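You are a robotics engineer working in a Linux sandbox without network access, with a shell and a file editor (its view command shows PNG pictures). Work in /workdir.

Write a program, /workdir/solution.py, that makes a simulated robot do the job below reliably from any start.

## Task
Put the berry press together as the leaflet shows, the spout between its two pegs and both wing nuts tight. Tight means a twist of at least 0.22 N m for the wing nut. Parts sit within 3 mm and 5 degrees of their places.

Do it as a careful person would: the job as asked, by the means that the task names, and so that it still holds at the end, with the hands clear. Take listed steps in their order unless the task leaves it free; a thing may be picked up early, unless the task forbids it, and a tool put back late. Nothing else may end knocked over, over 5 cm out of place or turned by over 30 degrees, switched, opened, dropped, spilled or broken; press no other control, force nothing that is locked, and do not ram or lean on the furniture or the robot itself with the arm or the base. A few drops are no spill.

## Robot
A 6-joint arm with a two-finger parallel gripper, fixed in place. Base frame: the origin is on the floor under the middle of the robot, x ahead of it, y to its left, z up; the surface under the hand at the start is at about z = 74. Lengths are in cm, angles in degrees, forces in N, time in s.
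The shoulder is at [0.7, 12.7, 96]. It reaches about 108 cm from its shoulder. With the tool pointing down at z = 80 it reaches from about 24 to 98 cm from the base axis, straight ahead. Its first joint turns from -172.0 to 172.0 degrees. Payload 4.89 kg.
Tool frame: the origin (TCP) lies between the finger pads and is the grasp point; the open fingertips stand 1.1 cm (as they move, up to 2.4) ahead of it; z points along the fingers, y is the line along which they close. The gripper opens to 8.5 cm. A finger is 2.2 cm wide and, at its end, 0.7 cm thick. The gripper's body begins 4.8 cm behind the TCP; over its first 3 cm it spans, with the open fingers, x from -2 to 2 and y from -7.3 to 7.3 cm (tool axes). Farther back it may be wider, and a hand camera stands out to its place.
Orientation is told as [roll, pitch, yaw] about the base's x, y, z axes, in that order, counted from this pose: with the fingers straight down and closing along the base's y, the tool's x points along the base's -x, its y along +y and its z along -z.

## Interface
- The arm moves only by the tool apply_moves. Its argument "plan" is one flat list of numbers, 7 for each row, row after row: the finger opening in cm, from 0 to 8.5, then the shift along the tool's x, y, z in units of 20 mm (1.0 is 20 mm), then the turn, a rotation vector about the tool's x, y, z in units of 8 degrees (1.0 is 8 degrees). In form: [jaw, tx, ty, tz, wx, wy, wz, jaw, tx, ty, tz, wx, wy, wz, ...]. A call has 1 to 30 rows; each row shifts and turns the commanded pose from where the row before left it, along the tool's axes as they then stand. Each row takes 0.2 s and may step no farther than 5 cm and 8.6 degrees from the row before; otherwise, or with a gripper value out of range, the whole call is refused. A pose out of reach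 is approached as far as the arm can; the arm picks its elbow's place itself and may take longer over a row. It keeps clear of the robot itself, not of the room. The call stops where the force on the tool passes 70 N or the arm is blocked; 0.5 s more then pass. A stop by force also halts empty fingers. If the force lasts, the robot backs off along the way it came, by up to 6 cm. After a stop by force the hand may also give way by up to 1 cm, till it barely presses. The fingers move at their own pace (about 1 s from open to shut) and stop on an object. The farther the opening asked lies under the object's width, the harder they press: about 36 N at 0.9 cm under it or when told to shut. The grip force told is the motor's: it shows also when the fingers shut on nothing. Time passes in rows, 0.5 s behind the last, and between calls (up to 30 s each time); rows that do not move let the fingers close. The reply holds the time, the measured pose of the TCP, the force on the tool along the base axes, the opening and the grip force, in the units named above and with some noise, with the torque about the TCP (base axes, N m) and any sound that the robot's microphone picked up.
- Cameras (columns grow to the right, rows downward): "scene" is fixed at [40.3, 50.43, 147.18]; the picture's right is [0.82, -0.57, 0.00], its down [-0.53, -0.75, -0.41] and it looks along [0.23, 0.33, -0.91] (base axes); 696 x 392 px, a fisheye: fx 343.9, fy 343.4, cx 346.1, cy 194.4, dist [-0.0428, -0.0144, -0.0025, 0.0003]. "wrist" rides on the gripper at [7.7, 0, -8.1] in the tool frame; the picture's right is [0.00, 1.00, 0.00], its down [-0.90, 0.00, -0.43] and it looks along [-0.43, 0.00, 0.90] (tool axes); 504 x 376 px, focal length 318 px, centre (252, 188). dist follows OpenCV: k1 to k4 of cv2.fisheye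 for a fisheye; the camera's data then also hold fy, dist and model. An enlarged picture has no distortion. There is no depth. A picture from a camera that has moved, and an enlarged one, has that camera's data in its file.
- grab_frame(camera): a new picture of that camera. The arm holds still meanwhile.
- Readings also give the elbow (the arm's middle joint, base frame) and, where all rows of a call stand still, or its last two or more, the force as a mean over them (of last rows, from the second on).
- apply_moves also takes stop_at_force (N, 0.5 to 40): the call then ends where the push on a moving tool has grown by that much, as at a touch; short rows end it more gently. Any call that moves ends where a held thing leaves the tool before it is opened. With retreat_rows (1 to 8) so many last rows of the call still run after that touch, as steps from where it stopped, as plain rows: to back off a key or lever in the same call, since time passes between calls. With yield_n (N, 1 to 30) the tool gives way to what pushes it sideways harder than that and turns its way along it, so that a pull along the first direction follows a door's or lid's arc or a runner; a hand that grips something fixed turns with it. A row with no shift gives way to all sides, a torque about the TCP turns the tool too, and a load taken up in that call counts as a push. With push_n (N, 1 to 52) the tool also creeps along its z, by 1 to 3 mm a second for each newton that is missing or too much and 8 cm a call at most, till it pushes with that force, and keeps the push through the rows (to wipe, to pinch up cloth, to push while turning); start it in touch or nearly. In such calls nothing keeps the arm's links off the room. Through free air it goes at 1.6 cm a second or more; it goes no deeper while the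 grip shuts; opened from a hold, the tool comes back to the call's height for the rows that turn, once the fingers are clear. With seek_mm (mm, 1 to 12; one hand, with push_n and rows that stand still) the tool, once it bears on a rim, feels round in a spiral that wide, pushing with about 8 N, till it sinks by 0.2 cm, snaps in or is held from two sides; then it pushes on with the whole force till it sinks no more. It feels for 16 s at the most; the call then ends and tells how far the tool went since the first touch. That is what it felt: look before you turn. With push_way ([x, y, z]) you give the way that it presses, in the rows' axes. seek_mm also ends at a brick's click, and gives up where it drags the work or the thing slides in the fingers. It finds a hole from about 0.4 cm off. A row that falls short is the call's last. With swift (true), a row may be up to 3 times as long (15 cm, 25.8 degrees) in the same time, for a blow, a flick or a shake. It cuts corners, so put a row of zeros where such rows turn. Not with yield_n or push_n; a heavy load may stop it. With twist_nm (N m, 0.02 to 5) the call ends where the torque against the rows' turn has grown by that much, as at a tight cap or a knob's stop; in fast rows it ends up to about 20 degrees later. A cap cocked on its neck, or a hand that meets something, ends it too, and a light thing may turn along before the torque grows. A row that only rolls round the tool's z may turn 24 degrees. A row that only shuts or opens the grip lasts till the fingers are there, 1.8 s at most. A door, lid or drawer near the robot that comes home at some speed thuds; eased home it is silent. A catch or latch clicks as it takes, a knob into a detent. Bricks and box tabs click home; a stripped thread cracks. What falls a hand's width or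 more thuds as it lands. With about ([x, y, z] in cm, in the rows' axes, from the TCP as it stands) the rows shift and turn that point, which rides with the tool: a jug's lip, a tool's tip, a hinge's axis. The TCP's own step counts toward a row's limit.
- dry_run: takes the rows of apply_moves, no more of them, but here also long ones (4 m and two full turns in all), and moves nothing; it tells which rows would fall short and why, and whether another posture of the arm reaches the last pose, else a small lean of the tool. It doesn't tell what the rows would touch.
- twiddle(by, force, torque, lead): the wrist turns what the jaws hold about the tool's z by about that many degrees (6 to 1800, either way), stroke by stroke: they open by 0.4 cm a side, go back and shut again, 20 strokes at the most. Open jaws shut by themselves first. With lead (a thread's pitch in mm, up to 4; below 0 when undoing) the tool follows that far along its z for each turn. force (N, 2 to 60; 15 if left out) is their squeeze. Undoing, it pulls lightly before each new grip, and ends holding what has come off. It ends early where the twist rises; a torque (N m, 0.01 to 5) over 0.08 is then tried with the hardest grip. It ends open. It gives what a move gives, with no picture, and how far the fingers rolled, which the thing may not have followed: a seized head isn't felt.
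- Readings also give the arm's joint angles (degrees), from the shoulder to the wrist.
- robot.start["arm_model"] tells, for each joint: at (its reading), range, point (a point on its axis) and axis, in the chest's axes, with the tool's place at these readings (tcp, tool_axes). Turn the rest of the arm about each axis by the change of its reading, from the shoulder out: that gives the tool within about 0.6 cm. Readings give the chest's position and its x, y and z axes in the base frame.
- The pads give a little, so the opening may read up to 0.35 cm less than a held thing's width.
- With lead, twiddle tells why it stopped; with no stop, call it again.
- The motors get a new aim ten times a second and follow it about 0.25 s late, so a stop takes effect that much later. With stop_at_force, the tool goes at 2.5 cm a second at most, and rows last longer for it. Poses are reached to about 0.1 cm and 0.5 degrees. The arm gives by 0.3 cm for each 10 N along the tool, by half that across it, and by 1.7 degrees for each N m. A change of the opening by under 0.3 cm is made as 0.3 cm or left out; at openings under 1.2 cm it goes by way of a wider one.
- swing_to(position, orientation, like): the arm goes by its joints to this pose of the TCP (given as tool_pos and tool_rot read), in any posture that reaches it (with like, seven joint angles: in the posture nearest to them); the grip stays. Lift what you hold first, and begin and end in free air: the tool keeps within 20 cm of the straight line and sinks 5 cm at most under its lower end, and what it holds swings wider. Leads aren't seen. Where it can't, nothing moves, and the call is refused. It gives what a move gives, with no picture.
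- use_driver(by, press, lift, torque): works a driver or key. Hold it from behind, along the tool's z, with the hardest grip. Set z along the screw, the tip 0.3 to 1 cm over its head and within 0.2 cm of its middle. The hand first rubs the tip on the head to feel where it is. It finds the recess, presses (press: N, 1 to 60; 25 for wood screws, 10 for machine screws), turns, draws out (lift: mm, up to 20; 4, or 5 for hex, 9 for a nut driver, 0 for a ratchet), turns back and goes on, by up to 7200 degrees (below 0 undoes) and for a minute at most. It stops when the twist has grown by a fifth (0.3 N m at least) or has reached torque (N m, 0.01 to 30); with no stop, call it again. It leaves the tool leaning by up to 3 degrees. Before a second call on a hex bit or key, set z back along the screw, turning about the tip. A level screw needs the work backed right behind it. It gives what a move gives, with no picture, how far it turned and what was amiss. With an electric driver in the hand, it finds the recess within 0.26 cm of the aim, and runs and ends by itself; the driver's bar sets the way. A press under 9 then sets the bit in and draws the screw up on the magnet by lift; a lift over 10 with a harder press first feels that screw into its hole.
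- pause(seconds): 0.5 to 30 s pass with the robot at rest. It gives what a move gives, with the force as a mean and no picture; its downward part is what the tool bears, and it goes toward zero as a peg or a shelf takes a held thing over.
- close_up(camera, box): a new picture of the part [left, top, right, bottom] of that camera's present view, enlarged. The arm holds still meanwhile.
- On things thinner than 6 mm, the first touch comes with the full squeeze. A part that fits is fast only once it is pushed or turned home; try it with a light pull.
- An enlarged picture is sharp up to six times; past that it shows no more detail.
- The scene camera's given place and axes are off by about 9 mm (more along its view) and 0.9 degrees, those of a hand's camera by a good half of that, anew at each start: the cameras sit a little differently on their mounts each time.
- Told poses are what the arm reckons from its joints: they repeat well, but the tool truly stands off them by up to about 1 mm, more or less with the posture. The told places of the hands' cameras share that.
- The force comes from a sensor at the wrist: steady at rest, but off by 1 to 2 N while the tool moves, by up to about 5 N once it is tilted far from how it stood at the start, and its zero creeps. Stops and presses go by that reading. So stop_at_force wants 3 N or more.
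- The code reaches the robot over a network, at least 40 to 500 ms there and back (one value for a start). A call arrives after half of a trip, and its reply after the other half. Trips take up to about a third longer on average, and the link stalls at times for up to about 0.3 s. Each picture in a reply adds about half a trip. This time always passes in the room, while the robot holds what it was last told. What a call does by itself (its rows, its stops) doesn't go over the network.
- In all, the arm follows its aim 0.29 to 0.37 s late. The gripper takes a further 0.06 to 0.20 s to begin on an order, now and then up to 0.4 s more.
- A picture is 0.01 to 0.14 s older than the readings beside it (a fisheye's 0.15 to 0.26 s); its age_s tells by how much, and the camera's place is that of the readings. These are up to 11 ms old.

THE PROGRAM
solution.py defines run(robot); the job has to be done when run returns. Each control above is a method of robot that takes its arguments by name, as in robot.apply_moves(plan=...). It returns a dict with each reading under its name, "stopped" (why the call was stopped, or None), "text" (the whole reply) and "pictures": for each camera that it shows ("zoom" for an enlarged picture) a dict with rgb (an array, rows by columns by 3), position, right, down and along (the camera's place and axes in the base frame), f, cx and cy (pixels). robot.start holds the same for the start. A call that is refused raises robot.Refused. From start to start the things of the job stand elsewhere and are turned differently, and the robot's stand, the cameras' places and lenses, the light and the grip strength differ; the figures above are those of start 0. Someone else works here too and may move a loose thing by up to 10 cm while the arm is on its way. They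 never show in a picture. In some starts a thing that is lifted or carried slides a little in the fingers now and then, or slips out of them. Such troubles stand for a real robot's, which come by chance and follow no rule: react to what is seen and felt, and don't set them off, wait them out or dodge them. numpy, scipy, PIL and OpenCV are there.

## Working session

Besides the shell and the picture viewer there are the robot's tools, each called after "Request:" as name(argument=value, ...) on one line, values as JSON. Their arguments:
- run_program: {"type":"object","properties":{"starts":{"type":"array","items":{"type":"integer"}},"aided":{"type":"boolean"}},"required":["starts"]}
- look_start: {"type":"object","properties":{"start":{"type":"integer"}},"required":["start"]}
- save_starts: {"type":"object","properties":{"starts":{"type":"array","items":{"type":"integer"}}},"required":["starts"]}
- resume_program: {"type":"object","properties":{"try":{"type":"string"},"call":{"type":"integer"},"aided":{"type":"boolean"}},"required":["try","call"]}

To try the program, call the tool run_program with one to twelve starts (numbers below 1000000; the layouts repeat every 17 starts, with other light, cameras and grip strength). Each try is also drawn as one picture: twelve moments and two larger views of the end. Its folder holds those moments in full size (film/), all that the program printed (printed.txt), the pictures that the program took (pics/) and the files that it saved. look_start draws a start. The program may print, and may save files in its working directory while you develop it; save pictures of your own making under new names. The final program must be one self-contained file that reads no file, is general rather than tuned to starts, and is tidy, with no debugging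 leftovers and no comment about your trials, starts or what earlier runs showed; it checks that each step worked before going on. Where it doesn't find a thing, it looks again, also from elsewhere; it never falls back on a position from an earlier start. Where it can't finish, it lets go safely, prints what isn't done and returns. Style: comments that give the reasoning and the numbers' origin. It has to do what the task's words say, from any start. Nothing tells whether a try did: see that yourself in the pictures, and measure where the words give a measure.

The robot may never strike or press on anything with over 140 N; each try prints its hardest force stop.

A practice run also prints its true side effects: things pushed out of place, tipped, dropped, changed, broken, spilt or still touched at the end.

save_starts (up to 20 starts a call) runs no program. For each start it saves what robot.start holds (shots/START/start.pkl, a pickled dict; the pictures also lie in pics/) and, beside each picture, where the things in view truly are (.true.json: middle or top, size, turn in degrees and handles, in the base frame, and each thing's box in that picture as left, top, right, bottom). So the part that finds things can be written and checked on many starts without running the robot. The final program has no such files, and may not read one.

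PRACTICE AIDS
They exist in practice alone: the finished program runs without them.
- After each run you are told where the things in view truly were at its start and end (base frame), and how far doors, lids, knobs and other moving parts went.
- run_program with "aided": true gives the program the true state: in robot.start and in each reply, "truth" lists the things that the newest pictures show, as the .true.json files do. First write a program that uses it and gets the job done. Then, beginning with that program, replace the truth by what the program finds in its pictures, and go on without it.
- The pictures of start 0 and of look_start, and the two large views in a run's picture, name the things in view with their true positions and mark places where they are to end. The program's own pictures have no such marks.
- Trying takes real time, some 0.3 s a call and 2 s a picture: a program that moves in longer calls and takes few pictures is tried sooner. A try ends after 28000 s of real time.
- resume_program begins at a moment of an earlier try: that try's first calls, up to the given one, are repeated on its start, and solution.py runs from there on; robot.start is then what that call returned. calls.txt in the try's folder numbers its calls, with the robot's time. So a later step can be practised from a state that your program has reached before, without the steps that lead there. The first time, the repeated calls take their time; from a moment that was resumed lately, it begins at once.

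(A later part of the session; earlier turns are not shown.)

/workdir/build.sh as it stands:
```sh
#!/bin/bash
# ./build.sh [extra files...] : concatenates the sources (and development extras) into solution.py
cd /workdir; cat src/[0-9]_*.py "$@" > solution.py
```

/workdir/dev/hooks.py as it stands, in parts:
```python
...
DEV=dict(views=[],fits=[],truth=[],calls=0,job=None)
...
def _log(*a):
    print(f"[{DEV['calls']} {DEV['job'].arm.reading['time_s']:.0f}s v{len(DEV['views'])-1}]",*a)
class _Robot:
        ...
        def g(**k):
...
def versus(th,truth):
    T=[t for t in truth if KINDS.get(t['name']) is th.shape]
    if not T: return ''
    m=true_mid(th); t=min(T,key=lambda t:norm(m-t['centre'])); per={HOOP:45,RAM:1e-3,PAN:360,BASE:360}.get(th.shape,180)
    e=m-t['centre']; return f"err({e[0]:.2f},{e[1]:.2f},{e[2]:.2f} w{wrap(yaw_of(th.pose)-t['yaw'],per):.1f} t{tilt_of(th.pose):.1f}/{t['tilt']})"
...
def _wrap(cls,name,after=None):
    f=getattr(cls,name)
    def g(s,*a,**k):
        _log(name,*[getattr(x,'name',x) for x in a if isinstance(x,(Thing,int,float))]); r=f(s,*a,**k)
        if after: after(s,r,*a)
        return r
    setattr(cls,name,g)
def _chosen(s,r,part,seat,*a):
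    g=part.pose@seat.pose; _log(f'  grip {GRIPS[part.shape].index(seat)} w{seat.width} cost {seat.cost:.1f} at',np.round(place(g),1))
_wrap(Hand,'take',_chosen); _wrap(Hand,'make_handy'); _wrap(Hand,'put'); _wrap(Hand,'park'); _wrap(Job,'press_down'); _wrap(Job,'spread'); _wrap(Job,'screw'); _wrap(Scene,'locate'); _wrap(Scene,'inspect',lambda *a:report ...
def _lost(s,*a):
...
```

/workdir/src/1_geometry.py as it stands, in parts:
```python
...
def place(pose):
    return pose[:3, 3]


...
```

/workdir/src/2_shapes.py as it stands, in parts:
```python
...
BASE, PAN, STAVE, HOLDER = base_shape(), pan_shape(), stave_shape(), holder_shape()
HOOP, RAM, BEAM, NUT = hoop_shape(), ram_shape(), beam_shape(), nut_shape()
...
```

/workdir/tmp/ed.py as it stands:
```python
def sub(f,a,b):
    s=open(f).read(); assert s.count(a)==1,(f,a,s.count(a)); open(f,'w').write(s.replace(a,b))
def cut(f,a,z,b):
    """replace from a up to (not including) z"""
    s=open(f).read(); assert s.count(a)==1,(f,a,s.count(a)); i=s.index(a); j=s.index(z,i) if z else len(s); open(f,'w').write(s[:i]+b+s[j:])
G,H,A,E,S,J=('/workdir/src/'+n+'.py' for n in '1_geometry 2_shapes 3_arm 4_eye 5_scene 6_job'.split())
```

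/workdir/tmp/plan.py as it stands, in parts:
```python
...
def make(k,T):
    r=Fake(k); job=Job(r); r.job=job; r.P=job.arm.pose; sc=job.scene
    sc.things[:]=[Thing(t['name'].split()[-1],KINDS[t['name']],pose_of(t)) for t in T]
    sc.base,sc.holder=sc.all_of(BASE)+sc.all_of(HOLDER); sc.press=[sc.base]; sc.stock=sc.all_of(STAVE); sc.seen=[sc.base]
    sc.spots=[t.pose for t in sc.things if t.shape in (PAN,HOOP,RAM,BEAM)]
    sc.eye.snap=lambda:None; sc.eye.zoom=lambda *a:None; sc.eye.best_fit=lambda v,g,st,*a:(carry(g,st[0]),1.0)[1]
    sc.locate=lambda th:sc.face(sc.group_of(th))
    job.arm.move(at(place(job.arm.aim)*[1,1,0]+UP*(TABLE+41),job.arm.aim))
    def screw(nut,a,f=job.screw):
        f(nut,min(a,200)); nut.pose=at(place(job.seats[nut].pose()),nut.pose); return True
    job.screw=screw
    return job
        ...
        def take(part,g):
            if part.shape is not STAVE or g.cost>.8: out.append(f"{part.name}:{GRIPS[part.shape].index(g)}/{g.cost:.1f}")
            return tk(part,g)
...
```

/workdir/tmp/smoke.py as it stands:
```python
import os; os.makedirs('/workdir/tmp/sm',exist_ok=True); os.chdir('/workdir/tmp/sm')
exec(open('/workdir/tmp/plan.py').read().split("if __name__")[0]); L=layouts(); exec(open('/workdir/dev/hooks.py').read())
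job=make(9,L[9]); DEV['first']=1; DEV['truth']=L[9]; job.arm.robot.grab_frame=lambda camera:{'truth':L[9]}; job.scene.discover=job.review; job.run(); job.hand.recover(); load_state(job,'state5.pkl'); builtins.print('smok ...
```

```bash
cd /workdir && cat > tmp/e1.py <<'EOF'
exec(open('/workdir/tmp/ed.py').read())
P='/workdir/tmp/plan.py'; K='/workdir/dev/hooks.py'
sub(P,"    sc.spots=[t.pose for t in sc.things if t.shape in (PAN,HOOP,RAM,BEAM)]\n",
"    pl=[place(t.pose) for t in sc.things if t.shape is not STAVE]; sc.spots=[(a+b)/2 for a,b in combinations(pl,2)]+[place(t.pose) for t in sc.things if t.shape in (PAN,HOOP,RAM,BEAM)]\n")
sub(P,"{GRIPS[part.shape].index(g)}/","{g.kind}/")
sub(K,"{GRIPS[part.shape].index(seat)} w{seat.width}","{seat.kind}")
sub(K,"_wrap(Scene,'locate');","_wrap(Scene,'locate'); _wrap(Scene,'survey'); _wrap(Scene,'locate_fallen',lambda s,r,th:_log('  fallen?',r,np.round(place(th.pose),1),versus(th,DEV['truth'])));")
EOF
python3 tmp/e1.py && python3 tmp/smoke.py && nproc && free -g && (time python3 tmp/plan.py) 2>&1 | cut -c1-260
```

```text
smoke ok 4490
2
               total        used        free      shared  buff/cache   available
Mem:               3           0           3           0           0           3
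Swap:              0           0           0
0 The press is together and both wing nuts are tight.
    pan:(2.12, 18, 0)/0.0 stave:(3.8, 9, -15)/1.2 stave:(3.8, 9, -15)/1.2 hoop:(1.3, 22, 0)/0.0 ram:(3.2, 3, 15)/0.5 beam:(3.6, 0, 0)/0.0 nut:(2.16, 18, 0)/0.0 nut:(2.16, 0, 0)/0.0 519s 10cpu
1 The press is together and both wing nuts are tight.
    pan:(2.12, 40, 0)/0.1 stave:(3.8, 9, -15)/1.2 stave:(3.8, 9, -15)/1.2 stave:(1.0, 0, -15)/0.9 hoop:(1.3, 9, 0)/0.0 ram:(3.2, 0, 0)/0.0 beam:(3.6, 0, 0)/0.0 nut:(2.16, 0, 0)/0.0 nut:(2.16, 0, 0)/0.0 503s 10cpu
2 The press is together and both wing nuts are tight.
    pan:(2.12, 18, 0)/0.0 stave:(3.8, 9, -15)/1.2 stave:(3.8, 9, -15)/1.2 hoop:(1.3, 18, 0)/0.0 ram:(3.2, 0, 0)/0.0 beam:(3.6, 0, 0)/0.0 nut:(2.16, 18, 0)/0.0 nut:(2.16, 0, -30)/1.0 529s 10cpu
3 The press is together and both wing nuts are tight.
    pan:(2.12, 14, 0)/0.1 stave:(3.8, 9, -15)/1.2 stave:(3.8, 9, -15)/1.2 hoop:(1.3, -9, 0)/0.0 ram:(3.2, 3, 15)/0.5 beam:(3.6, 0, 0)/0.0 nut:(2.16, 0, 15)/0.5 nut:(2.16, 18, 30)/1.0 517s 10cpu
4 The press is together and both wing nuts are tight.
    pan:(2.12, 40, 0)/0.1 stave:(3.8, 9, -15)/1.2 stave:(3.8, 9, -15)/1.2 stave:(1.0, 0, -15)/0.9 hoop:(1.3, -9, 0)/0.0 ram:(3.2, 0, 0)/0.0 beam:(3.6, 0, 0)/0.0 nut:(2.16, 0, 0)/0.0 nut:(2.16, 0, -30)/1.0 510s 11cpu
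5 The press is together and both wing nuts are tight.
    pan:(2.12, 18, 0)/0.0 stave:(3.8, 9, -15)/1.2 stave:(3.8, 9, -15)/1.2 hoop:(1.3, -9, 0)/0.0 ram:(3.2, 0, 0)/0.0 beam:(3.6, 0, 0)/0.0 nut:(2.16, 0, 0)/0.0 nut:(2.16, 0, 0)/0.0 510s 11cpu
6 The press is together and both wing nuts are tight.
    pan:(2.12, 40, 0)/0.1 stave:(3.8, 9, -15)/1.2 stave:(3.8, 9, -15)/1.2 hoop:(1.3, 18, 0)/0.0 ram:(3.2, 0, 0)/0.0 beam:(3.6, 0, 0)/0.0 nut:(2.16, 0, 0)/0.0 nut:(2.16, 0, -30)/1.0 520s 10cpu
7 The press is together and both wing nuts are tight.
    pan:(2.12, 18, 0)/0.0 stave:(3.8, 9, -15)/1.2 stave:(3.8, 9, -15)/1.2 hoop:(1.3, 40, 0)/0.0 ram:(3.2, 0, 0)/0.0 beam:(3.6, 0, 0)/0.0 nut:(2.16, 18, 0)/0.0 nut:(2.16, 0, 15)/0.5 521s 11cpu
8 The press is together and both wing nuts are tight.
    pan:(2.12, 40, 0)/0.1 stave:(3.8, 9, -15)/1.2 stave:(3.8, 9, -15)/1.2 hoop:(1.3, 14, 0)/0.0 ram:(3.2, 3, 0)/0.0 beam:(3.6, 0, 0)/0.0 nut:(2.16, 0, 0)/0.0 nut:(4.9, 9, 30)/2.0 505s 10cpu
9 The press is together and both wing nuts are tight.
    pan:(2.12, 9, 0)/0.0 pan:(2.12, 40, 0)/0.1 stave:(3.8, 9, -15)/1.2 stave:(3.8, 9, -15)/1.2 stave:(1.0, 0, -15)/0.9 hoop:(1.3, 36, 0)/0.0 ram:(3.2, 0, 0)/0.0 beam:(3.6, 0, 0)/0.0 nut:(2.16, 0, 0)/0.0 nut:(2.16, -2, -45)/1.9 530s 14cpu
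10 The press is together and both wing nuts are tight.
    pan:(2.12, 40, 0)/0.1 stave:(3.8, 9, -15)/1.2 stave:(3.8, 9, -15)/1.2 stave:(1.0, 0, -15)/0.9 hoop:(1.3, 0, 0)/0.0 ram:(3.2, 3, 0)/0.0 beam:(3.6, 0, 0)/0.0 nut:(2.16, 18, 15)/0.5 nut:(2.16, 0, 0)/0.0 507s 11cpu
11 The press is together and both wing nuts are tight.
    pan:(2.12, 18, 0)/0.0 stave:(3.8, 9, -15)/1.2 stave:(3.8, 9, -15)/1.2 hoop:(1.3, 0, 0)/0.0 ram:(3.2, 6, 0)/0.0 beam:(3.6, 0, 0)/0.0 nut:(2.16, 0, 0)/0.0 nut:(2.16, 0, 15)/0.5 518s 10cpu
12 The press is together and both wing nuts are tight.
    pan:(2.12, 40, 0)/0.1 stave:(3.8, 9, -15)/1.2 stave:(3.8, 9, -15)/1.2 hoop:(1.3, 9, 0)/0.0 ram:(3.2, 0, 0)/0.0 beam:(3.6, 0, 0)/0.0 nut:(2.16, 0, 0)/0.0 nut:(2.16, 0, 0)/0.0 501s 11cpu
13 The press is together and both wing nuts are tight.
    pan:(2.12, 40, 0)/0.1 stave:(3.8, 9, -15)/1.2 stave:(3.8, 9, -15)/1.2 stave:(1.0, 0, -15)/0.9 hoop:(1.3, -4, 0)/0.0 ram:(3.2, 0, 0)/0.0 beam:(3.6, 0, 15)/0.5 nut:(2.16, 18, 15)/0.5 nut:(4.9, 9, 45)/2.5 524s 11cpu
14 The press is together and both wing nuts are tight.
    pan:(2.12, 40, 8)/1.4 stave:(3.8, 9, -15)/1.2 stave:(3.8, 9, -15)/1.2 hoop:(1.3, 22, 0)/0.0 ram:(3.2, 3, 0)/0.0 beam:(3.6, 0, 15)/0.5 nut:(2.16, 18, 0)/0.0 nut:(2.16, 2, 45)/1.9 514s 11cpu
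15 The press is together and both wing nuts are tight.
    pan:(2.12, 18, 0)/0.0 stave:(3.8, 9, -15)/1.2 stave:(3.8, 9, -15)/1.2 hoop:(1.3, 14, 0)/0.0 ram:(3.2, 0, 0)/0.0 beam:(3.6, 0, 0)/0.0 nut:(2.16, 0, 0)/0.0 nut:(2.16, 18, 0)/0.0 514s 11cpu
16 The press is together and both wing nuts are tight.
    pan:(2.12, 40, 0)/0.1 stave:(3.8, 9, -15)/1.2 stave:(3.8, 9, -15)/1.2 hoop:(1.3, 36, 0)/0.0 ram:(3.2, 0, 0)/0.0 beam:(3.6, 0, 0)/0.0 nut:(2.16, 0, 0)/0.0 nut:(2.16, 0, 0)/0.0 511s 11cpu

real	3m4.420s
user	3m3.092s
sys	0m0.755s
```

```bash
cd /workdir && mkdir -p bak/059 && cp src/*.py bak/059/ && ./build.sh dev/hooks.py && python3 -c "import ast;ast.parse(open('solution.py').read())" && cat sb.sh res.sh && df -h /workdir | tail -1
```

```text
#!/bin/bash
# ./sb.sh RUN [regex]: setbacks with their context
grep -E "Setback|SLIP|AROUND|CRASH|Error|Not |short|The press|make_handy|park${2:+|$2}" /workdir/runs/$1/dev.txt | sed -E 's/ +/ /g; s/np.float64//g' | cut -c1-${W:-170}
#!/bin/bash
# ./res.sh RUN STEP [LASTSTEP] [extra.py]: builds a solution that resumes at that step; prints the call number
cd /workdir
python3 - "$@" <<'P'
import sys,pickle
run,k=sys.argv[1],int(sys.argv[2]); last=int(sys.argv[3]) if len(sys.argv)>3 else 99
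raw=open(f'runs/{run}/state{k}.pkl','rb').read(); d=pickle.loads(raw)
open('dev/resume.py','w').write(f'''
DEV['first'],DEV['last']={k},{last}
_jrun=Job.run
def _resumed(s):
    open('in.pkl','wb').write({raw!r}); load_state(s,'in.pkl'); _jrun(s)
Job.run=_resumed
''')
print('resume',run,'call',d['calls'])
P
./build.sh dev/hooks.py $4 dev/resume.py
/dev/vda        252G  2.1G   80G   3% /
```

Request:
run_program(starts=[4,12,14,15,10,1,8,9], aided=true)

```text
start 4: the program ran to its end; ended at 1659 s after 917 calls; force stops 0; side effects: none; picture: runs/059_start4/film.png
truly, at the start (base frame, cm): juice pan middle [52.6, -61.3, 75.4], turned -92.0 degrees; press stave middle [58.5, -6.5, 80.3], turned -2.0 degrees; press stave middle [58.3, -11.5, 80.3], turned -2.0 degrees; press stave middle [58.2, -16.5, 80.3], turned -2.0 degrees; press stave middle [58.0, -21.5, 80.3], turned -2.0 degrees; press stave middle [65.3, -6.7, 80.3], turned -2.0 degrees; press stave middle [65.1, -11.7, 80.3], turned -2.0 degrees; press stave middle [65.0, -16.7, 80.3], turned -2.0 degrees; press stave middle [64.8, -21.7, 80.3], turned -2.0 degrees; basket hoop middle [88.5, -13.4, 75.1], turned 96.0 degrees; press ram middle [46.8, 7.0, 80.0], turned -147.0 degrees; press beam middle [50.5, -77.0, 75.1], turned -7.0 degrees; wing nut middle [33.1, -71.4, 75.2], turned 19.0 degrees; wing nut middle [49.0, -87.3, 75.2], turned 154.0 degrees
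truly, at the end (base frame, cm): juice pan middle [57.7, -38.5, 78.0], turned -90.0 degrees; press stave middle [53.8, -38.6, 82.5], turned 89.0 degrees; press stave middle [55.5, -34.5, 82.5], turned 44.0 degrees; press stave middle [63.6, -42.5, 82.5], turned -136.0 degrees; press stave middle [59.5, -32.8, 82.5], turned 179.0 degrees; press stave middle [55.5, -42.5, 82.5], turned -46.0 degrees; press stave middle [63.6, -34.5, 82.5], turned -46.0 degrees; press stave middle [65.2, -38.5, 82.5], turned -91.0 degrees; press stave middle [59.6, -44.2, 82.5], turned -1.0 degrees; basket hoop middle [59.6, -38.5, 87.1], turned -2.0 degrees; press ram middle [59.7, -38.5, 84.8], turned -50.0 degrees; press beam middle [59.6, -38.6, 91.9], turned 90.0 degrees; wing nut middle [59.5, -48.9, 94.2], turned -46.0 degrees; wing nut middle [59.5, -28.1, 94.2], turned 179.0 degrees; berry press base middle [59.5, -38.5, 84.8], turned -90.0 degrees; leaflet middle [88.2, -48.7, 87.3], turned -103.0 degrees

start 12: the program ran to its end; ended at 1529 s after 821 calls; force stops 0; side effects: none; picture: runs/059_start12/film.png
truly, at the start (base frame, cm): juice pan middle [78.9, -38.5, 75.4], turned -93.0 degrees; press stave middle [57.8, 23.0, 80.3], turned -30.0 degrees; press stave middle [55.3, 18.6, 80.3], turned -30.0 degrees; press stave middle [52.9, 14.3, 80.3], turned -30.0 degrees; press stave middle [50.4, 10.0, 80.3], turned -30.0 degrees; press stave middle [63.7, 19.6, 80.3], turned -30.0 degrees; press stave middle [61.2, 15.3, 80.3], turned -30.0 degrees; press stave middle [58.8, 10.9, 80.3], turned -30.0 degrees; press stave middle [56.3, 6.6, 80.3], turned -30.0 degrees; basket hoop middle [81.4, 14.3, 75.1], turned 21.0 degrees;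 press ram middle [81.7, 33.2, 80.0], turned -5.0 degrees; press beam middle [67.7, -51.4, 75.1], turned -2.0 degrees; stave holder middle [57.0, 14.8, 75.4], turned -120.0 degrees; berry press base middle [64.5, -13.5, 84.8], turned -90.0 degrees
truly, at the end (base frame, cm): juice pan middle [62.7, -13.5, 78.0], turned -90.0 degrees; press stave middle [58.8, -13.5, 82.5], turned 91.0 degrees; press stave middle [60.4, -9.5, 82.5], turned -134.0 degrees; press stave middle [68.5, -17.6, 82.5], turned -134.0 degrees; press stave middle [64.5, -7.8, 82.5], turned -179.0 degrees; press stave middle [60.5, -17.6, 82.5], turned 136.0 degrees; press stave middle [68.6, -9.5, 82.5], turned 136.0 degrees; press stave middle [70.2, -13.6, 82.5], turned -89.0 degrees; press stave middle [64.5, -19.2, 82.5], turned -179.0 degrees; basket hoop middle [64.5, -13.5, 87.1], turned -44.0 degrees; press ram middle [64.5, -13.6, 84.8], turned -96.0 degrees; press beam middle [64.5, -13.6, 91.9], turned 90.0 degrees; wing nut middle [64.5, -3.1, 94.1], turned 80.0 degrees; wing nut middle [64.5, -23.9, 94.3], turned -111.0 degrees; berry press base middle [64.5, -13.5, 84.8], turned -90.0 degrees

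start 14: the program ran to its end; ended at 2158 s after 1279 calls; force stops 0; side effects: none; picture: runs/059_start14/film.png
truly, at the start (base frame, cm): juice pan middle [95.8, 27.5, 75.4], turned -43.0 degrees; press stave middle [36.8, 51.5, 80.3], turned 60.0 degrees; press stave middle [41.1, 49.0, 80.3], turned 60.0 degrees; press stave middle [45.5, 46.5, 80.3], turned 60.0 degrees; press stave middle [49.8, 44.1, 80.3], turned 60.0 degrees; press stave middle [40.2, 57.4, 80.3], turned 60.0 degrees; press stave middle [44.5, 54.9, 80.3], turned 60.0 degrees; press stave middle [48.9, 52.4, 80.3], turned 60.0 degrees; press stave middle [53.2, 50.0, 80.3], turned 60.0 degrees; basket hoop middle [61.6, 62.8, 75.1], turned 153.0 degrees; press ram middle [45.7, 76.7, 80.0], turned -116.0 degrees; press beam middle [98.1, 11.2, 75.1], turned 47.0 degrees; wing nut middle [108.5, 5.1, 75.2], turned -55.0 degrees; berry press base middle [69.3, 36.1, 84.8], turned -45.0 degrees
truly, at the end (base frame, cm): juice pan middle [68.0, 34.8, 78.0], turned -45.0 degrees; press stave middle [65.3, 32.1, 82.5], turned 135.0 degrees; press stave middle [63.7, 36.1, 82.5], turned 90.0 degrees; press stave middle [75.1, 36.0, 82.5], turned -90.0 degrees; press stave middle [69.3, 30.4, 82.5], turned 0.0 degrees; press stave middle [69.4, 41.8, 82.5], turned 180.0 degrees; press stave middle [73.4, 40.1, 82.5], turned -45.0 degrees; press stave middle [73.4, 32.0, 82.5], turned 45.0 degrees; basket hoop middle [69.3, 36.2, 87.2], turned 90.0 degrees; press ram middle [69.4, 36.0, 84.8], turned -162.0 degrees; press beam middle [69.4, 36.0, 91.9], turned -45.0 degrees; wing nut middle [101.9, 4.8, 75.2], turned -57.0 degrees; berry press base middle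 [69.3, 36.1, 84.8], turned -45.0 degrees

start 15: the program ran to its end; ended at 1586 s after 1103 calls; force stops 0; side effects: none; picture: runs/059_start15/film.png
truly, at the start (base frame, cm): juice pan middle [70.5, 18.1, 75.4], turned -45.0 degrees; press stave middle [15.4, 41.3, 80.3], turned 55.0 degrees; press stave middle [19.6, 38.4, 80.3], turned 55.0 degrees; press stave middle [23.7, 35.6, 80.3], turned 55.0 degrees; press stave middle [27.8, 32.7, 80.3], turned 55.0 degrees; press stave middle [19.3, 46.8, 80.3], turned 55.0 degrees; press stave middle [23.4, 44.0, 80.3], turned 55.0 degrees; press stave middle [27.5, 41.1, 80.3], turned 55.0 degrees; press stave middle [31.6, 38.3, 80.3], turned 55.0 degrees; basket hoop middle [48.7, 60.5, 75.1], turned -45.0 degrees; press ram middle [27.9, 69.4, 80.0], turned -76.0 degrees; press beam middle [75.8, 6.2, 75.1], turned 45.0 degrees; wing nut middle [78.7, -0.9, 75.2], turned 54.0 degrees; berry press base middle [51.6, 32.5, 84.8], turned -45.0 degrees; leaflet middle [84.3, 44.6, 87.3], turned -42.0 degrees; stave holder middle [23.5, 39.8, 75.4], turned -35.0 degrees
truly, at the end (base frame, cm): juice pan middle [50.3, 31.3, 78.0], turned -45.0 degrees; press stave middle [47.5, 28.6, 82.5], turned 136.0 degrees; press stave middle [45.9, 32.6, 82.5], turned 90.0 degrees; press stave middle [57.3, 32.6, 82.5], turned -89.0 degrees; press stave middle [51.6, 26.9, 82.5], turned 1.0 degrees; press stave middle [51.6, 38.3, 82.5], turned -179.0 degrees; press stave middle [55.6, 36.6, 82.5], turned -44.0 degrees; press stave middle [55.6, 28.6, 82.5], turned -134.0 degrees; basket hoop middle [51.5, 32.6, 87.1], turned -44.0 degrees; press ram middle [51.7, 32.5, 84.8], turned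 -122.0 degrees; press beam middle [51.7, 32.6, 91.9], turned -45.0 degrees; wing nut middle [44.3, 39.9, 94.2], turned -32.0 degrees; wing nut middle [59.0, 25.2, 94.2], turned 58.0 degrees; berry press base middle [51.6, 32.5, 84.8], turned -45.0 degrees; leaflet middle [84.3, 44.6, 87.3], turned -42.0 degrees

start 10: the program ran to its end; ended at 1781 s after 943 calls; force stops 0; side effects: none; picture: runs/059_start10/film.png
truly, at the start (base frame, cm): juice pan middle [86.7, 6.7, 75.4], turned -38.0 degrees; press stave middle [31.9, 39.0, 80.3], turned 40.0 degrees; press stave middle [35.1, 35.1, 80.3], turned 40.0 degrees; press stave middle [38.3, 31.3, 80.3], turned 40.0 degrees; press stave middle [41.5, 27.5, 80.3], turned 40.0 degrees; press stave middle [37.1, 43.3, 80.3], turned 40.0 degrees; press stave middle [40.3, 39.5, 80.3], turned 40.0 degrees; press stave middle [43.5, 35.7, 80.3], turned 40.0 degrees; press stave middle [46.7, 31.8, 80.3], turned 40.0 degrees; basket hoop middle [54.0, 49.6, 75.1], turned 53.0 degrees; press ram middle [26.7, 51.5, 80.0], turned -100.0 degrees; press beam middle [58.9, -1.0, 75.1], turned -56.0 degrees; wing nut middle [98.4, -11.2, 75.2], turned 169.0 degrees; stave holder middle [39.3, 35.4, 75.4], turned -50.0 degrees; berry press base middle [65.8, 25.5, 84.8], turned -45.0 degrees
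truly, at the end (base frame, cm): juice pan middle [64.4, 24.2, 78.0], turned -45.0 degrees; press stave middle [61.7, 21.5, 82.5], turned 135.0 degrees; press stave middle [60.0, 25.5, 82.5], turned 89.0 degrees; press stave middle [71.4, 25.5, 82.5], turned -91.0 degrees; press stave middle [61.7, 29.5, 82.5], turned -136.0 degrees; press stave middle [65.8, 19.8, 82.5], turned 0.0 degrees; press stave middle [65.7, 31.2, 82.5], turned -1.0 degrees; press stave middle [69.8, 29.5, 82.5], turned -45.0 degrees; basket hoop middle [65.8, 25.5, 87.1], turned -2.0 degrees; press ram middle [65.6, 25.4, 84.8], turned -145.0 degrees; press beam middle [65.8, 25.4, 91.9], turned 135.0 degrees; wing nut middle [73.1, 18.1, 94.2], turned 16.0 degrees; wing nut middle [58.4, 32.8, 94.2], turned -140.0 degrees; berry press base middle [65.8, 25.5, 84.8], turned -45.0 degrees

start 1: the program ran to its end; ended at 1437 s after 866 calls; force stops 0; side effects: none; picture: runs/059_start1/film.png
truly, at the start (base frame, cm): juice pan middle [56.1, -51.0, 75.4], turned -91.0 degrees; press stave middle [54.8, 9.1, 80.3], turned -31.0 degrees; press stave middle [52.3, 4.8, 80.3], turned -31.0 degrees; press stave middle [49.7, 0.5, 80.3], turned -31.0 degrees; press stave middle [47.2, -3.8, 80.3], turned -31.0 degrees; press stave middle [60.7, 5.7, 80.3], turned -31.0 degrees; press stave middle [58.1, 1.4, 80.3], turned -31.0 degrees; press stave middle [55.6, -2.9, 80.3], turned -31.0 degrees; press stave middle [53.0, -7.2, 80.3], turned -31.0 degrees; basket hoop middle [82.9, -2.0, 75.1], turned -20.0 degrees; press ram middle [83.8, 15.7, 80.0], turned 17.0 degrees; press beam middle [60.8, -63.8, 75.1], turned 2.0 degrees; wing nut middle [52.1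, -75.9, 75.2], turned 32.0 degrees; stave holder middle [53.9, 1.0, 75.4], turned -121.0 degrees
truly, at the end (base frame, cm): juice pan middle [57.7, -28.5, 78.0], turned -90.0 degrees; press stave middle [53.8, -28.5, 82.5], turned 89.0 degrees; press stave middle [55.5, -24.5, 82.5], turned 44.0 degrees; press stave middle [63.5, -32.5, 82.5], turned -136.0 degrees; press stave middle [59.4, -22.8, 82.5], turned 179.0 degrees; press stave middle [55.5, -32.6, 82.5], turned -46.0 degrees; press stave middle [63.5, -24.4, 82.5], turned -45.0 degrees; press stave middle [65.2, -28.5, 82.5], turned -91.0 degrees; press stave middle [59.5, -34.2, 82.5], turned 180.0 degrees; basket hoop middle [59.6, -28.6, 87.1], turned -91.0 degrees; press ram middle [59.6, -28.5, 84.8], turned -73.0 degrees; press beam middle [59.5, -28.6, 91.9], turned -90.0 degrees; wing nut middle [59.5, -18.1, 94.2], turned 42.0 degrees; wing nut middle [59.5, -38.9, 94.2], turned -97.0 degrees; berry press base middle [59.5, -28.5, 84.8], turned -90.0 degrees

start 8: the program ran to its end; ended at 1383 s after 819 calls; force stops 0; side effects: none; picture: runs/059_start8/film.png
truly, at the start (base frame, cm): juice pan middle [82.7, 24.1, 75.4], turned -46.0 degrees; press stave middle [36.8, 57.0, 80.3], turned 36.0 degrees; press stave middle [39.8, 52.9, 80.3], turned 36.0 degrees; press stave middle [42.7, 48.9, 80.3], turned 36.0 degrees; press stave middle [45.6, 44.8, 80.3], turned 36.0 degrees; press stave middle [42.4, 60.9, 80.3], turned 36.0 degrees; press stave middle [45.3, 56.9, 80.3], turned 36.0 degrees; press stave middle [48.2, 52.8, 80.3], turned 36.0 degrees; press stave middle [51.1, 48.8, 80.3], turned 36.0 degrees; basket hoop middle [58.0, 67.7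, 75.1], turned -101.0 degrees; press ram middle [27.7, 69.9, 80.0], turned -103.0 degrees; press beam middle [94.6, 14.8, 75.1], turned 42.0 degrees; wing nut middle [75.8, -10.8, 75.2], turned 96.0 degrees; wing nut middle [103.0, 13.6, 75.2], turned -78.0 degrees; berry press base middle [65.8, 39.6, 84.8], turned -45.0 degrees
truly, at the end (base frame, cm): juice pan middle [64.5, 38.4, 78.0], turned -45.0 degrees; press stave middle [61.8, 35.6, 82.5], turned 134.0 degrees; press stave middle [60.1, 39.6, 82.5], turned 90.0 degrees; press stave middle [71.5, 39.6, 82.5], turned -90.0 degrees; press stave middle [61.7, 43.7, 82.5], turned -135.0 degrees; press stave middle [65.8, 33.9, 82.5], turned -1.0 degrees; press stave middle [65.9, 45.3, 82.5], turned 180.0 degrees; press stave middle [69.8, 43.6, 82.5], turned -45.0 degrees; press stave middle [69.8, 35.6, 82.5], turned 44.0 degrees; basket hoop middle [65.7, 39.6, 87.1], turned -180.0 degrees; press ram middle [65.7, 39.5, 84.8], turned -149.0 degrees; press beam middle [65.8, 39.6, 91.9], turned -45.0 degrees; wing nut middle [58.4, 47.0, 94.1], turned 178.0 degrees; wing nut middle [73.1, 32.3, 94.2], turned -68.0 degrees; berry press base middle [65.8, 39.6, 84.8], turned -45.0 degrees

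start 9: the program ran to its end; ended at 1552 s after 911 calls; force stops 0; side effects: none; picture: runs/059_start9/film.png
truly, at the start (base frame, cm): juice pan middle [83.8, -57.8, 75.4], turned 176.0 degrees; press stave middle [57.9, 6.4, 80.3], turned 8.0 degrees; press stave middle [58.5, 1.5, 80.3], turned 8.0 degrees; press stave middle [59.2, -3.5, 80.3], turned 8.0 degrees; press stave middle [59.9, -8.4, 80.3], turned 8.0 degrees; press stave middle [64.6, 7.3, 80.3], turned 8.0 degrees; press stave middle [65.3, 2.4, 80.3], turned 8.0 degrees; press stave middle [65.9, -2.6, 80.3], turned 8.0 degrees; press stave middle [66.6, -7.6, 80.3], turned 8.0 degrees; basket hoop middle [95.7, -2.6, 75.1], turned -160.0 degrees; press ram middle [79.9, 18.1, 80.0], turned -123.0 degrees; press beam middle [54.1, -63.9, 75.1], turned -109.0 degrees; wing nut middle [64.2, -64.8, 75.2], turned -141.0 degrees; wing nut middle [74.4, -76.3, 75.2], turned 177.0 degrees
truly, at the end (base frame, cm): juice pan middle [72.7, -28.5, 78.0], turned -90.0 degrees; press stave middle [68.8, -28.6, 82.5], turned 90.0 degrees; press stave middle [70.4, -24.5, 82.5], turned 44.0 degrees; press stave middle [78.6, -32.5, 82.5], turned -135.0 degrees; press stave middle [74.5, -22.8, 82.5], turned -180.0 degrees; press stave middle [70.5, -32.5, 82.5], turned -45.0 degrees; press stave middle [78.5, -24.5, 82.5], turned -45.0 degrees; press stave middle [80.2, -28.5, 82.5], turned -91.0 degrees; press stave middle [74.6, -34.2, 82.5], turned -180.0 degrees; basket hoop middle [74.5, -28.4, 87.1], turned 90.0 degrees; press ram middle [74.4, -28.5, 84.8], turned 147.0 degrees; press beam middle [74.5, -28.6, 91.9], turned 90.0 degrees; wing nut middle [74.5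, -18.1, 94.1], turned -75.0 degrees; wing nut middle [74.5, -38.9, 94.3], turned -140.0 degrees; berry press base middle [74.5, -28.5, 84.8], turned -90.0 degrees
```

```bash
cd /workdir; for k in 4 12 14 15 10 1 8 9; do echo "== $k"; ./sb.sh 059_start$k 'fallen\?|cpu'; done
```

```text
== 4
[444 791s v78] SLIP ram [46.8 7.1 74. ] tool [46.83, 7.06, 103.94]
Setback: the ram slipped out of the fingers.
[446 791s v78] AROUND [('ram', 50.0, 1.2, 80.0, -158.0, 0)]
[469 834s v86] fallen? True [50. 1.2 74. ] err(0.00,-0.01,0.01 w0.0 t0.2/0)
The press is together and both wing nuts are tight.
cpu 70s
== 12
The press is together and both wing nuts are tight.
cpu 58s
== 14
Setback: the hoop does not settle on the staves.
[576 1045s v82] AROUND [('hoop', 69.3, 36.4, 87.2, 91.0, 1), ('pan', 68.0, 34.8, 78.0, -45.0, 0), ('stave', 63.6, 36.1, 82.5, 91.0, 0), ('stave', 65.3, 32.1, 82.5, 136.0,
[775 1390s v109] SLIP beam [95.1 10.9 74. ] tool [92.25, 7.76, 91.39]
Setback: the beam slipped out of the fingers.
[777 1390s v109] AROUND []
[800 1429s v117] fallen? True [92.5 13.4 74. ] 
[849 1517s v126] SLIP wing nut [101.5 4.7 74. ] tool [100.88, 5.15, 101.76]
Setback: the wing nut slipped out of the fingers.
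[851 1517s v126] AROUND [('beam', 69.4, 36.0, 91.9, -45.0, 180), ('nut', 101.8, 4.7, 75.4, -57.0, 0), ('nut', 101.9, 4.8, 75.2, -57.0, 0)]
Setback: the base is not to be found.
[913 1611s v144] AROUND [('beam', 69.4, 36.0, 91.9, -45.0, 180), ('hoop', 69.3, 36.2, 87.2, 90.0, 1), ('pan', 68.0, 34.8, 78.0, -45.0, 0), ('ram', 69.4, 36.0, 84.8, -162.
Setback: the base is not to be found.
[974 1702s v162] AROUND [('beam', 69.4, 36.0, 91.9, -45.0, 180), ('hoop', 69.3, 36.2, 87.2, 90.0, 1), ('pan', 68.0, 34.8, 78.0, -45.0, 0), ('ram', 69.4, 36.0, 84.8, -162.
Setback: the base is not to be found.
[1035 1793s v180] AROUND [('beam', 69.4, 36.0, 91.9, -45.0, 180), ('hoop', 69.3, 36.2, 87.2, 90.0, 1), ('pan', 68.0, 34.8, 78.0, -45.0, 0), ('ram', 69.4, 36.0, 84.8, -162
Setback: the base is not to be found.
[1096 1884s v198] AROUND [('beam', 69.4, 36.0, 91.9, -45.0, 180), ('hoop', 69.3, 36.2, 87.2, 90.0, 1), ('pan', 68.0, 34.8, 78.0, -45.0, 0), ('ram', 69.4, 36.0, 84.8, -162
Setback: the base is not to be found.
[1157 1976s v216] AROUND [('beam', 69.4, 36.0, 91.9, -45.0, 180), ('hoop', 69.3, 36.2, 87.2, 90.0, 1), ('pan', 68.0, 34.8, 78.0, -45.0, 0), ('ram', 69.4, 36.0, 84.8, -162
Setback: the base is not to be found.
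[1218 2067s v234] AROUND [('beam', 69.4, 36.0, 91.9, -45.0, 180), ('hoop', 69.3, 36.2, 87.2, 90.0, 1), ('pan', 68.0, 34.8, 78.0, -45.0, 0), ('ram', 69.4, 36.0, 84.8, -162
Setback: the base is not to be found.
[1277 2156s v252] AROUND [('beam', 69.4, 36.0, 91.9, -45.0, 180), ('hoop', 69.3, 36.2, 87.2, 90.0, 1), ('pan', 68.0, 34.8, 78.0, -45.0, 0), ('ram', 69.4, 36.0, 84.8, -162
Not done: run the wing nuts on, tighten the wing nuts, look it over.
cpu 93s
== 15
The press is together and both wing nuts are tight.
cpu 60s
== 10
Setback: the wing nut is not where it was.
[741 1382s v109] AROUND [('nut', 93.5, -8.5, 75.2, 171.0, 0)]
The press is together and both wing nuts are tight.
cpu 68s
== 1
The press is together and both wing nuts are tight.
cpu 62s
== 8
[501 815s v96] > out of reach, approached as far as the arm can: row 10 (row 10: joint 6 at its end (1 is at the shoulder); short by 0.1 cm and 5.0 degrees) [73.1, 32.25,
Setback: the arm stopped short (out of reach).
[509 829s v96] AROUND [('nut', 73.1, 32.3, 95.0, 19.0, 0), ('stave', 65.8, 33.9, 82.5, -1.0, 0), ('stave', 69.8, 35.6, 82.5, 44.0, 0), ('stave', 71.5, 39.6, 82.5, -89.0, 
The press is together and both wing nuts are tight.
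cpu 59s
== 9
[61 100s v19] make_handy pan
[103 167s v28] fallen? True [ 75.5 -53.3 74.1] err(-0.10,0.03,0.13 w-0.0 t0.7/0)
The wing nut stopped 1.6 cm short of its place.
The press is together and both wing nuts are tight.
cpu 70s
```

```bash
cd /workdir && f=runs/059_start14/dev.txt; grep -n "STEP" $f | tr '\n' ' '; echo; awk '/STEP 10 /,/STEP 11 /' $f | grep -vE "fit[0-9]+ (stave|pan|base)" | sed -E 's/ +/ /g' | cut -c1-200 | head -80
```

```text
1:[0 0s v-1] ==== STEP 0 discover 13:[56 89s v17] ==== STEP 1 fit_pan 31:[93 169s v25] ==== STEP 2 fit_stave 0 46:[124 221s v31] ==== STEP 3 fit_stave 180 59:[145 264s v35] ==== STEP 4 fit_stave 90 72:[168 306s v39] ==== STEP 5 fit_stave 45 85:[191 352s v43] ==== STEP 6 fit_stave 135 98:[212 398s v47] ==== STEP 7 fit_stave 225 111:[234 438s v51] ==== STEP 8 fit_stave 315 124:[256 478s v55] ==== STEP 9 fit_stave 270 137:[279 518s v59] ==== STEP 10 fit_hoop 303:[718 1292s v96] ==== STEP 11 fit_ram 324:[757 1364s v106] ==== STEP 12 fit_beam 371:[831 1487s v123] ==== STEP 13 fit_nut 0 417:[1275 2156s v252] ==== STEP 14 g 
[279 518s v59] ==== STEP 10 fit_hoop
[279 518s v59] locate hoop
[284 526s v61] fit56 hoop 0.89 by [-0.06 -0.07 0. ] [ 0. 0. -17.6] err(0.09,-0.03,0.05 w0.4 t0.0/0)
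[284 526s v61] take hoop
[288 532s v62] fit57 hoop 0.81 by [-0.01 -0.02 0. ] [0. 0. 0.] err(0.08,-0.05,0.05 w0.5 t0.0/0)
[296 546s v62] grip (1.3, 0, 0) cost 0.0 at [59.8 68.4 81.8]
[296 546s v62] put 0
[296 546s v62] aim_at 0
[301 555s v64] fit58 hoop 0.97 by [-0. 0.07 0.03] [ 0.2 -0.1 0.1] err(0.05,-0.11,0.09 w-0.3 t0.1/0)
[301 555s v64] fit59 hoop 0.96 by [-0.02 -0. -0.01] [-0.1 -0.2 -0.1] err(0.06,-0.11,0.08 w-0.4 t0.4/0)
[301 555s v64] load [1.2, 0.4, -1.7] 41.2 1.29
[306 561s v64] > stopped in row 8: FORCE [73.64, 40.4, 90.87] [1.3, 1.2, -2.2] -0.02 1.29
[307 563s v64] > stopped in row 4: FORCE [73.62, 40.41, 90.83] [1.0, 1.7, -0.8] -0.06 1.29
[309 568s v64] inspect
[319 583s v67] TRUE hoop(-1.01,0.05,0.97 w-1 t5) pan(-0.09,-0.06,0.00 w-0 t0) s0(-0.56,-0.02,0.0 t6) s135(0.05,-0.03,0.0 t0) s180(0.04,0.02,0.0 t0) s225(0.08,-0.05,0.0 t0) s270(-0.02,-0.09,0.0 t1) s31
[319 583s v67] fit63 hoop 0.81 by [-0.61 0.68 0.96] [-4.8 -1.2 -0.7] err(0.06,-0.05,0.07 w0.3 t4.9/5)
[319 583s v67] press_down
[330 608s v67] spread
[351 648s v67] inspect
[361 663s v70] TRUE hoop(-0.29,0.19,0.19 w-0 t1) pan(-0.07,-0.06,0.02 w-0 t0) s0(-0.12,0.12,0.0 t2) s135(0.04,-0.04,0.0 t0) s180(0.03,0.02,0.0 t0) s225(-0.04,-0.04,0.0 t0) s270(-0.10,-0.01,0.0 t1) s31
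[361 663s v70] fit74 hoop 0.87 by [0.08 0.32 0.15] [-0.6 -0.7 -0.1] err(0.10,-0.02,0.06 w-0.1 t1.1/1)
[361 663s v70] press_down
[369 682s v70] spread
[394 726s v70] inspect
[404 742s v73] TRUE hoop(-0.30,0.21,0.20 w-0 t1) pan(-0.09,-0.04,0.03 w-0 t0) s0(-0.13,0.13,0.0 t2) s135(0.06,-0.04,0.0 t0) s180(0.04,-0.00,0.0 t0) s225(0.06,-0.06,0.0 t0) s270(-0.11,-0.02,0.0 t1) s31
[404 742s v73] fit85 hoop 0.90 by [0.05 0.29 0.12] [-0.4 -0.7 0.1] err(0.08,-0.04,0.04 w0.1 t1.1/1)
[404 742s v73] press_down
[412 760s v73] spread
[429 795s v73] inspect
[439 811s v76] TRUE hoop(-0.29,0.21,0.20 w-0 t1) pan(-0.07,-0.04,0.03 w-0 t0) s0(-0.12,0.13,0.1 t2) s135(0.05,-0.05,0.1 t0) s180(0.03,0.00,0.1 t0) s225(0.06,-0.05,0.1 t0) s270(-0.11,-0.00,0.1 t1) s315
[439 811s v76] fit96 hoop 0.90 by [0.06 0.26 0.1 ] [-0.2 -0.8 0.1] err(0.09,-0.05,0.02 w0.0 t1.1/1)
[439 811s v76] press_down
[448 830s v76] spread
[476 877s v76] inspect
[486 893s v79] TRUE hoop(-0.37,0.13,0.09 w-0 t1) pan(-0.08,-0.05,0.02 w-0 t0) s0(-0.13,-0.01,0.0 t1) s135(0.05,-0.04,0.0 t0) s180(0.04,0.01,0.0 t0) s225(-0.03,0.05,0.0 t0) s270(0.04,-0.02,0.0 t1) s315
[486 893s v79] fit107 hoop 0.92 by [-0.02 0.29 0.1 ] [-0.6 -0.1 0.3] err(0.10,-0.03,0.12 w0.2 t0.8/1)
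[486 893s v79] press_down
[497 914s v79] spread
[525 960s v79] inspect
[535 976s v82] TRUE hoop(-0.36,0.11,0.10 w1 t1) pan(-0.07,-0.07,0.03 w-0 t0) s0(-0.12,-0.03,0.1 t1) s135(0.03,-0.03,0.1 t0) s180(0.03,0.02,0.1 t0) s225(0.07,-0.04,0.1 t0) s270(-0.01,-0.08,0.1 t0) s315
[535 976s v82] fit118 hoop 0.83 by [-0.05 0.24 0.06] [-0.5 -0. 0.8] err(0.08,-0.05,0.09 w-0.3 t0.7/1)
[535 976s v82] press_down
[546 998s v82] spread
Setback: the hoop does not settle on the staves.
[574 1045s v82] recover
[576 1045s v82] AROUND [('hoop', 69.3, 36.4, 87.2, 91.0, 1), ('pan', 68.0, 34.8, 78.0, -45.0, 0), ('stave', 63.6, 36.1, 82.5, 91.0, 0), ('stave', 65.3, 32.1, 82.5, 136.0, 0), ('stave', 65.3, 40.1, 82.
[576 1045s v82] locate base
[581 1054s v84] inspect
[590 1069s v87] TRUE hoop(-0.30,0.20,0.07 w1 t1) pan(-0.09,-0.05,0.00 w-0 t0) s0(-0.13,-0.01,0.0 t1) s135(0.06,-0.04,0.0 t0) s180(0.04,0.01,0.0 t0) s225(0.07,-0.06,0.0 t0) s270(-0.03,-0.09,0.0 t0) s31
[590 1069s v87] fit130 hoop 0.92 by [0. 0.27 0.03] [-0.6 -0.1 0.8] err(0.04,-0.07,0.10 w-0.4 t0.8/1)
[590 1069s v87] spread
[615 1112s v87] inspect
[625 1129s v90] TRUE hoop(-0.15,0.20,0.08 w1 t0) pan(-0.08,-0.05,0.01 w-0 t0) s0(-0.13,-0.01,0.0 t1) s135(0.05,-0.04,0.0 t0) s180(0.04,0.01,0.0 t0) s225(0.07,-0.06,0.0 t0) s270(-0.04,-0.09,0.0 t1) s31
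[625 1129s v90] fit141 hoop 0.90 by [0.11 0.22 0.03] [-0. 0.5 1.1] err(0.04,0.00,0.05 w-0.1 t0.3/0)
[625 1129s v90] press_down
[633 1146s v90] spread
[659 1192s v90] inspect
[669 1207s v93] TRUE hoop(-0.08,0.12,0.10 w-0 t1) pan(-0.08,-0.06,0.03 w-0 t0) s0(-0.05,-0.09,0.0 t0) s135(0.04,-0.03,0.0 t0) s180(0.03,0.02,0.0 t0) s225(-0.03,-0.04,0.0 t0) s270(-0.09,-0.15,0.0 t1) s
[669 1207s v93] fit152 hoop 0.86 by [0.16 0.15 0.07] [-0.5 0.6 -0.1] err(0.06,0.02,0.07 w-0.3 t0.6/1)
[669 1207s v93] press_down
[680 1229s v93] spread
[708 1276s v93] inspect
[718 1292s v96] TRUE hoop(-0.14,0.07,0.09 w-0 t1) pan(-0.07,-0.04,0.02 w-0 t0) s0(0.03,-0.01,0.0 t0) s135(0.05,-0.05,0.0 t0) s180(0.03,0.00,0.0 t0) s225(-0.05,-0.05,0.0 t0) s270(-0.04,-0.08,0.0 t1) s3
[718 1292s v96] fit163 hoop 0.93 by [0.07 0.11 0.09] [-0.5 0.6 0. ] err(0.07,0.00,0.11 w-0.1 t0.8/1)
[718 1292s v96] ==== STEP 11 fit_ram
```

```bash
cd /workdir && f=runs/059_start14/dev.txt; awk '/STEP 13 /,/Not done/' $f | sed -E 's/ +/ /g' | cut -c1-170 | head -30; echo; awk '/STEP 13 /,/STEP 14/' runs/059_start8/dev.txt | sed -E 's/ +/ /g' | cut -c1-220 | sed -n 8,40p
```

```text
[831 1487s v123] ==== STEP 13 fit_nut 0
[831 1487s v123] locate wing nut
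[835 1492s v125] fit205 wing nut 0.94 by [0.05 0.01 0. ] [ 0. 0. 12.5] err(0.01,0.01,0.02 w-0.5 t0.0/0)
[835 1492s v125] take wing nut
[839 1499s v126] fit206 wing nut 0.93 by [-0.04 -0.05 0. ] [ 0. 0. -0.1] err(-0.03,-0.04,0.02 w-0.7 t0.0/0)
[847 1514s v126] grip (2.16, 2, 45) cost 1.9 at [107.8 5.5 80.8]
[847 1514s v126] put 0
[847 1514s v126] aim_at 0
[849 1514s v126] > heard: thud | stopped in row 13: the held thing left the tool [100.88, 5.15, 101.76] [3.1, 4.0, 2.9] -0.62 0.0
[849 1517s v126] SLIP wing nut [101.5 4.7 74. ] tool [100.88, 5.15, 101.76]
Setback: the wing nut slipped out of the fingers.
[849 1517s v126] recover
[851 1517s v126] AROUND [('beam', 69.4, 36.0, 91.9, -45.0, 180), ('nut', 101.8, 4.7, 75.4, -57.0, 0), ('nut', 101.9, 4.8, 75.2, -57.0, 0)]
[851 1517s v126] locate base
[861 1537s v129] survey 15
Setback: the base is not to be found.
[911 1611s v144] recover
[913 1611s v144] AROUND [('beam', 69.4, 36.0, 91.9, -45.0, 180), ('hoop', 69.3, 36.2, 87.2, 90.0, 1), ('pan', 68.0, 34.8, 78.0, -45.0, 0), ('ram', 69.4, 36.0, 84.8, -162.
[913 1611s v144] locate base
[922 1628s v147] survey 15
Setback: the base is not to be found.
[972 1702s v162] recover
[974 1702s v162] AROUND [('beam', 69.4, 36.0, 91.9, -45.0, 180), ('hoop', 69.3, 36.2, 87.2, 90.0, 1), ('pan', 68.0, 34.8, 78.0, -45.0, 0), ('ram', 69.4, 36.0, 84.8, -162.
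[974 1702s v162] locate base
[983 1719s v165] survey 15
Setback: the base is not to be found.
[1033 1793s v180] recover
[1035 1793s v180] AROUND [('beam', 69.4, 36.0, 91.9, -45.0, 180), ('hoop', 69.3, 36.2, 87.2, 90.0, 1), ('pan', 68.0, 34.8, 78.0, -45.0, 0), ('ram', 69.4, 36.0, 84.8, -162
[1035 1793s v180] locate base
[1044 1810s v183] survey 15

[467 766s v91] aim_at 3
[472 776s v93] fit102 wing nut 0.90 by [-0. 0. 0.05] [0.1 0.1 0. ] err(-0.02,0.06,0.04 w-0.3 t0.5/0)
[472 776s v93] fit103 wing nut 0.90 by [-0.01 0. -0.01] [0. 0.3 0. ] err(-0.01,0.04,0.03 w-0.3 t0.7/0)
[472 776s v93] fit104 base 0.88 by [-0.03 -0. -0. ] [-0. -0. -0.] err(-0.05,-0.06,-0.00 w-0.0 t0.0/0)
[472 776s v93] load [1.7, -0.2, 1.1] 40.0 5.0
[477 781s v93] > stopped in row 10: FORCE [73.03, 32.63, 97.31] [1.4, 0.5, 1.3] -0.08 5.0
[479 787s v93] nut_height wing nut
[479 787s v93] inspect 24
[489 801s v96] fit105 base 0.84 by [0.01 0.03 0.01] [-0. -0. 0.1] err(-0.03,-0.03,0.01 w0.0 t0.0/0)
[489 801s v96] TRUE beam(0.07,0.12,-0.05 w-0 t0) hoop(-0.07,-0.02,0.04 w-0 t0) nut(-0.07,0.04,0.83 w0 t0) pan(-0.07,0.08,-0.03 w-0 t0) ram(0.00,-0.10,-0.05 w0 t0) s0(-0.04,0.04,-0.0 t0) s135(0.03,-0.14,-0.0 t0) s180(0.10
[489 801s v96] fit106 wing nut 0.88 by [ 0.01 -0. -0.04] [ 0.3 -0.2 -0.1] err(0.03,-0.08,-0.00 w-0.0 t0.3/0)
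[489 801s v96] nut height 0.82
[489 801s v96] screw wing nut 1978.7225577401048
[501 815s v96] > out of reach, approached as far as the arm can: row 10 (row 10: joint 6 at its end (1 is at the shoulder); short by 0.1 cm and 5.0 degrees) [73.1, 32.25, 96.58] [-2.2, 5.3, 0.9] 0.04 2.17
Setback: the arm stopped short (out of reach).
[502 820s v96] recover
[509 829s v96] AROUND [('nut', 73.1, 32.3, 95.0, 19.0, 0), ('stave', 65.8, 33.9, 82.5, -1.0, 0), ('stave', 69.8, 35.6, 82.5, 44.0, 0), ('stave', 71.5, 39.6, 82.5, -89.0, 0)]
[509 829s v96] locate base
[521 851s v100] fit107 base+ 0.75 by [-0.55 0.28 0. ] [-0. 0. -0.9] err(-0.02,-0.07,0.00 w0.1 t0.0/0)
[521 851s v100] nut_height wing nut
[521 851s v100] inspect 24
[530 863s v103] fit108 base 0.88 by [-0.01 0.02 0. ] [ 0. -0. 0.] err(-0.03,-0.05,0.00 w0.1 t0.0/0)
[530 863s v103] TRUE beam(0.06,0.12,-0.04 w-0 t0) hoop(-0.08,-0.02,0.05 w-0 t0) nut(-0.09,0.04,0.74 w0 t0) pan(-0.08,0.09,-0.02 w-0 t0) ram(-0.01,-0.09,-0.04 w0 t0) s0(-0.05,0.05,-0.0 t0) s135(0.05,-0.14,-0.0 t0) s180(0.
[530 863s v103] fit109 wing nut 0.87 by [0.01 0.01 0.03] [ 0.1 -0.1 -0.2] err(0.04,-0.08,0.04 w0.5 t0.1/0)
[530 863s v103] nut height 0.78
[530 863s v103] screw wing nut 1866.1019848875299
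[601 996s v103] nut_height wing nut
[601 996s v103] inspect 24
[611 1009s v106] fit110 base 0.87 by [-0.02 -0. -0. ] [ 0. -0. 0.] err(-0.05,-0.05,0.00 w0.1 t0.0/0)
[611 1009s v106] TRUE beam(0.07,0.14,-0.04 w-0 t0) hoop(-0.07,0.00,0.05 w-0 t0) nut(-0.08,0.05,-0.06 w0 t0) pan(-0.07,0.10,-0.02 w-0 t0) ram(0.00,-0.07,-0.04 w0 t0) s0(-0.04,0.06,-0.0 t0) s135(0.05,-0.16,-0.0 t0) s180(0.
[611 1009s v106] fit111 wing nut 0.87 by [-0.01 -0.01 0.05] [ 0.1 -0.2 -0.3] err(0.00,-0.10,0.12 w0.2 t0.2/0)
[611 1009s v106] nut height 0.05
[611 1009s v106] ==== STEP 14 fit_nut 1
```

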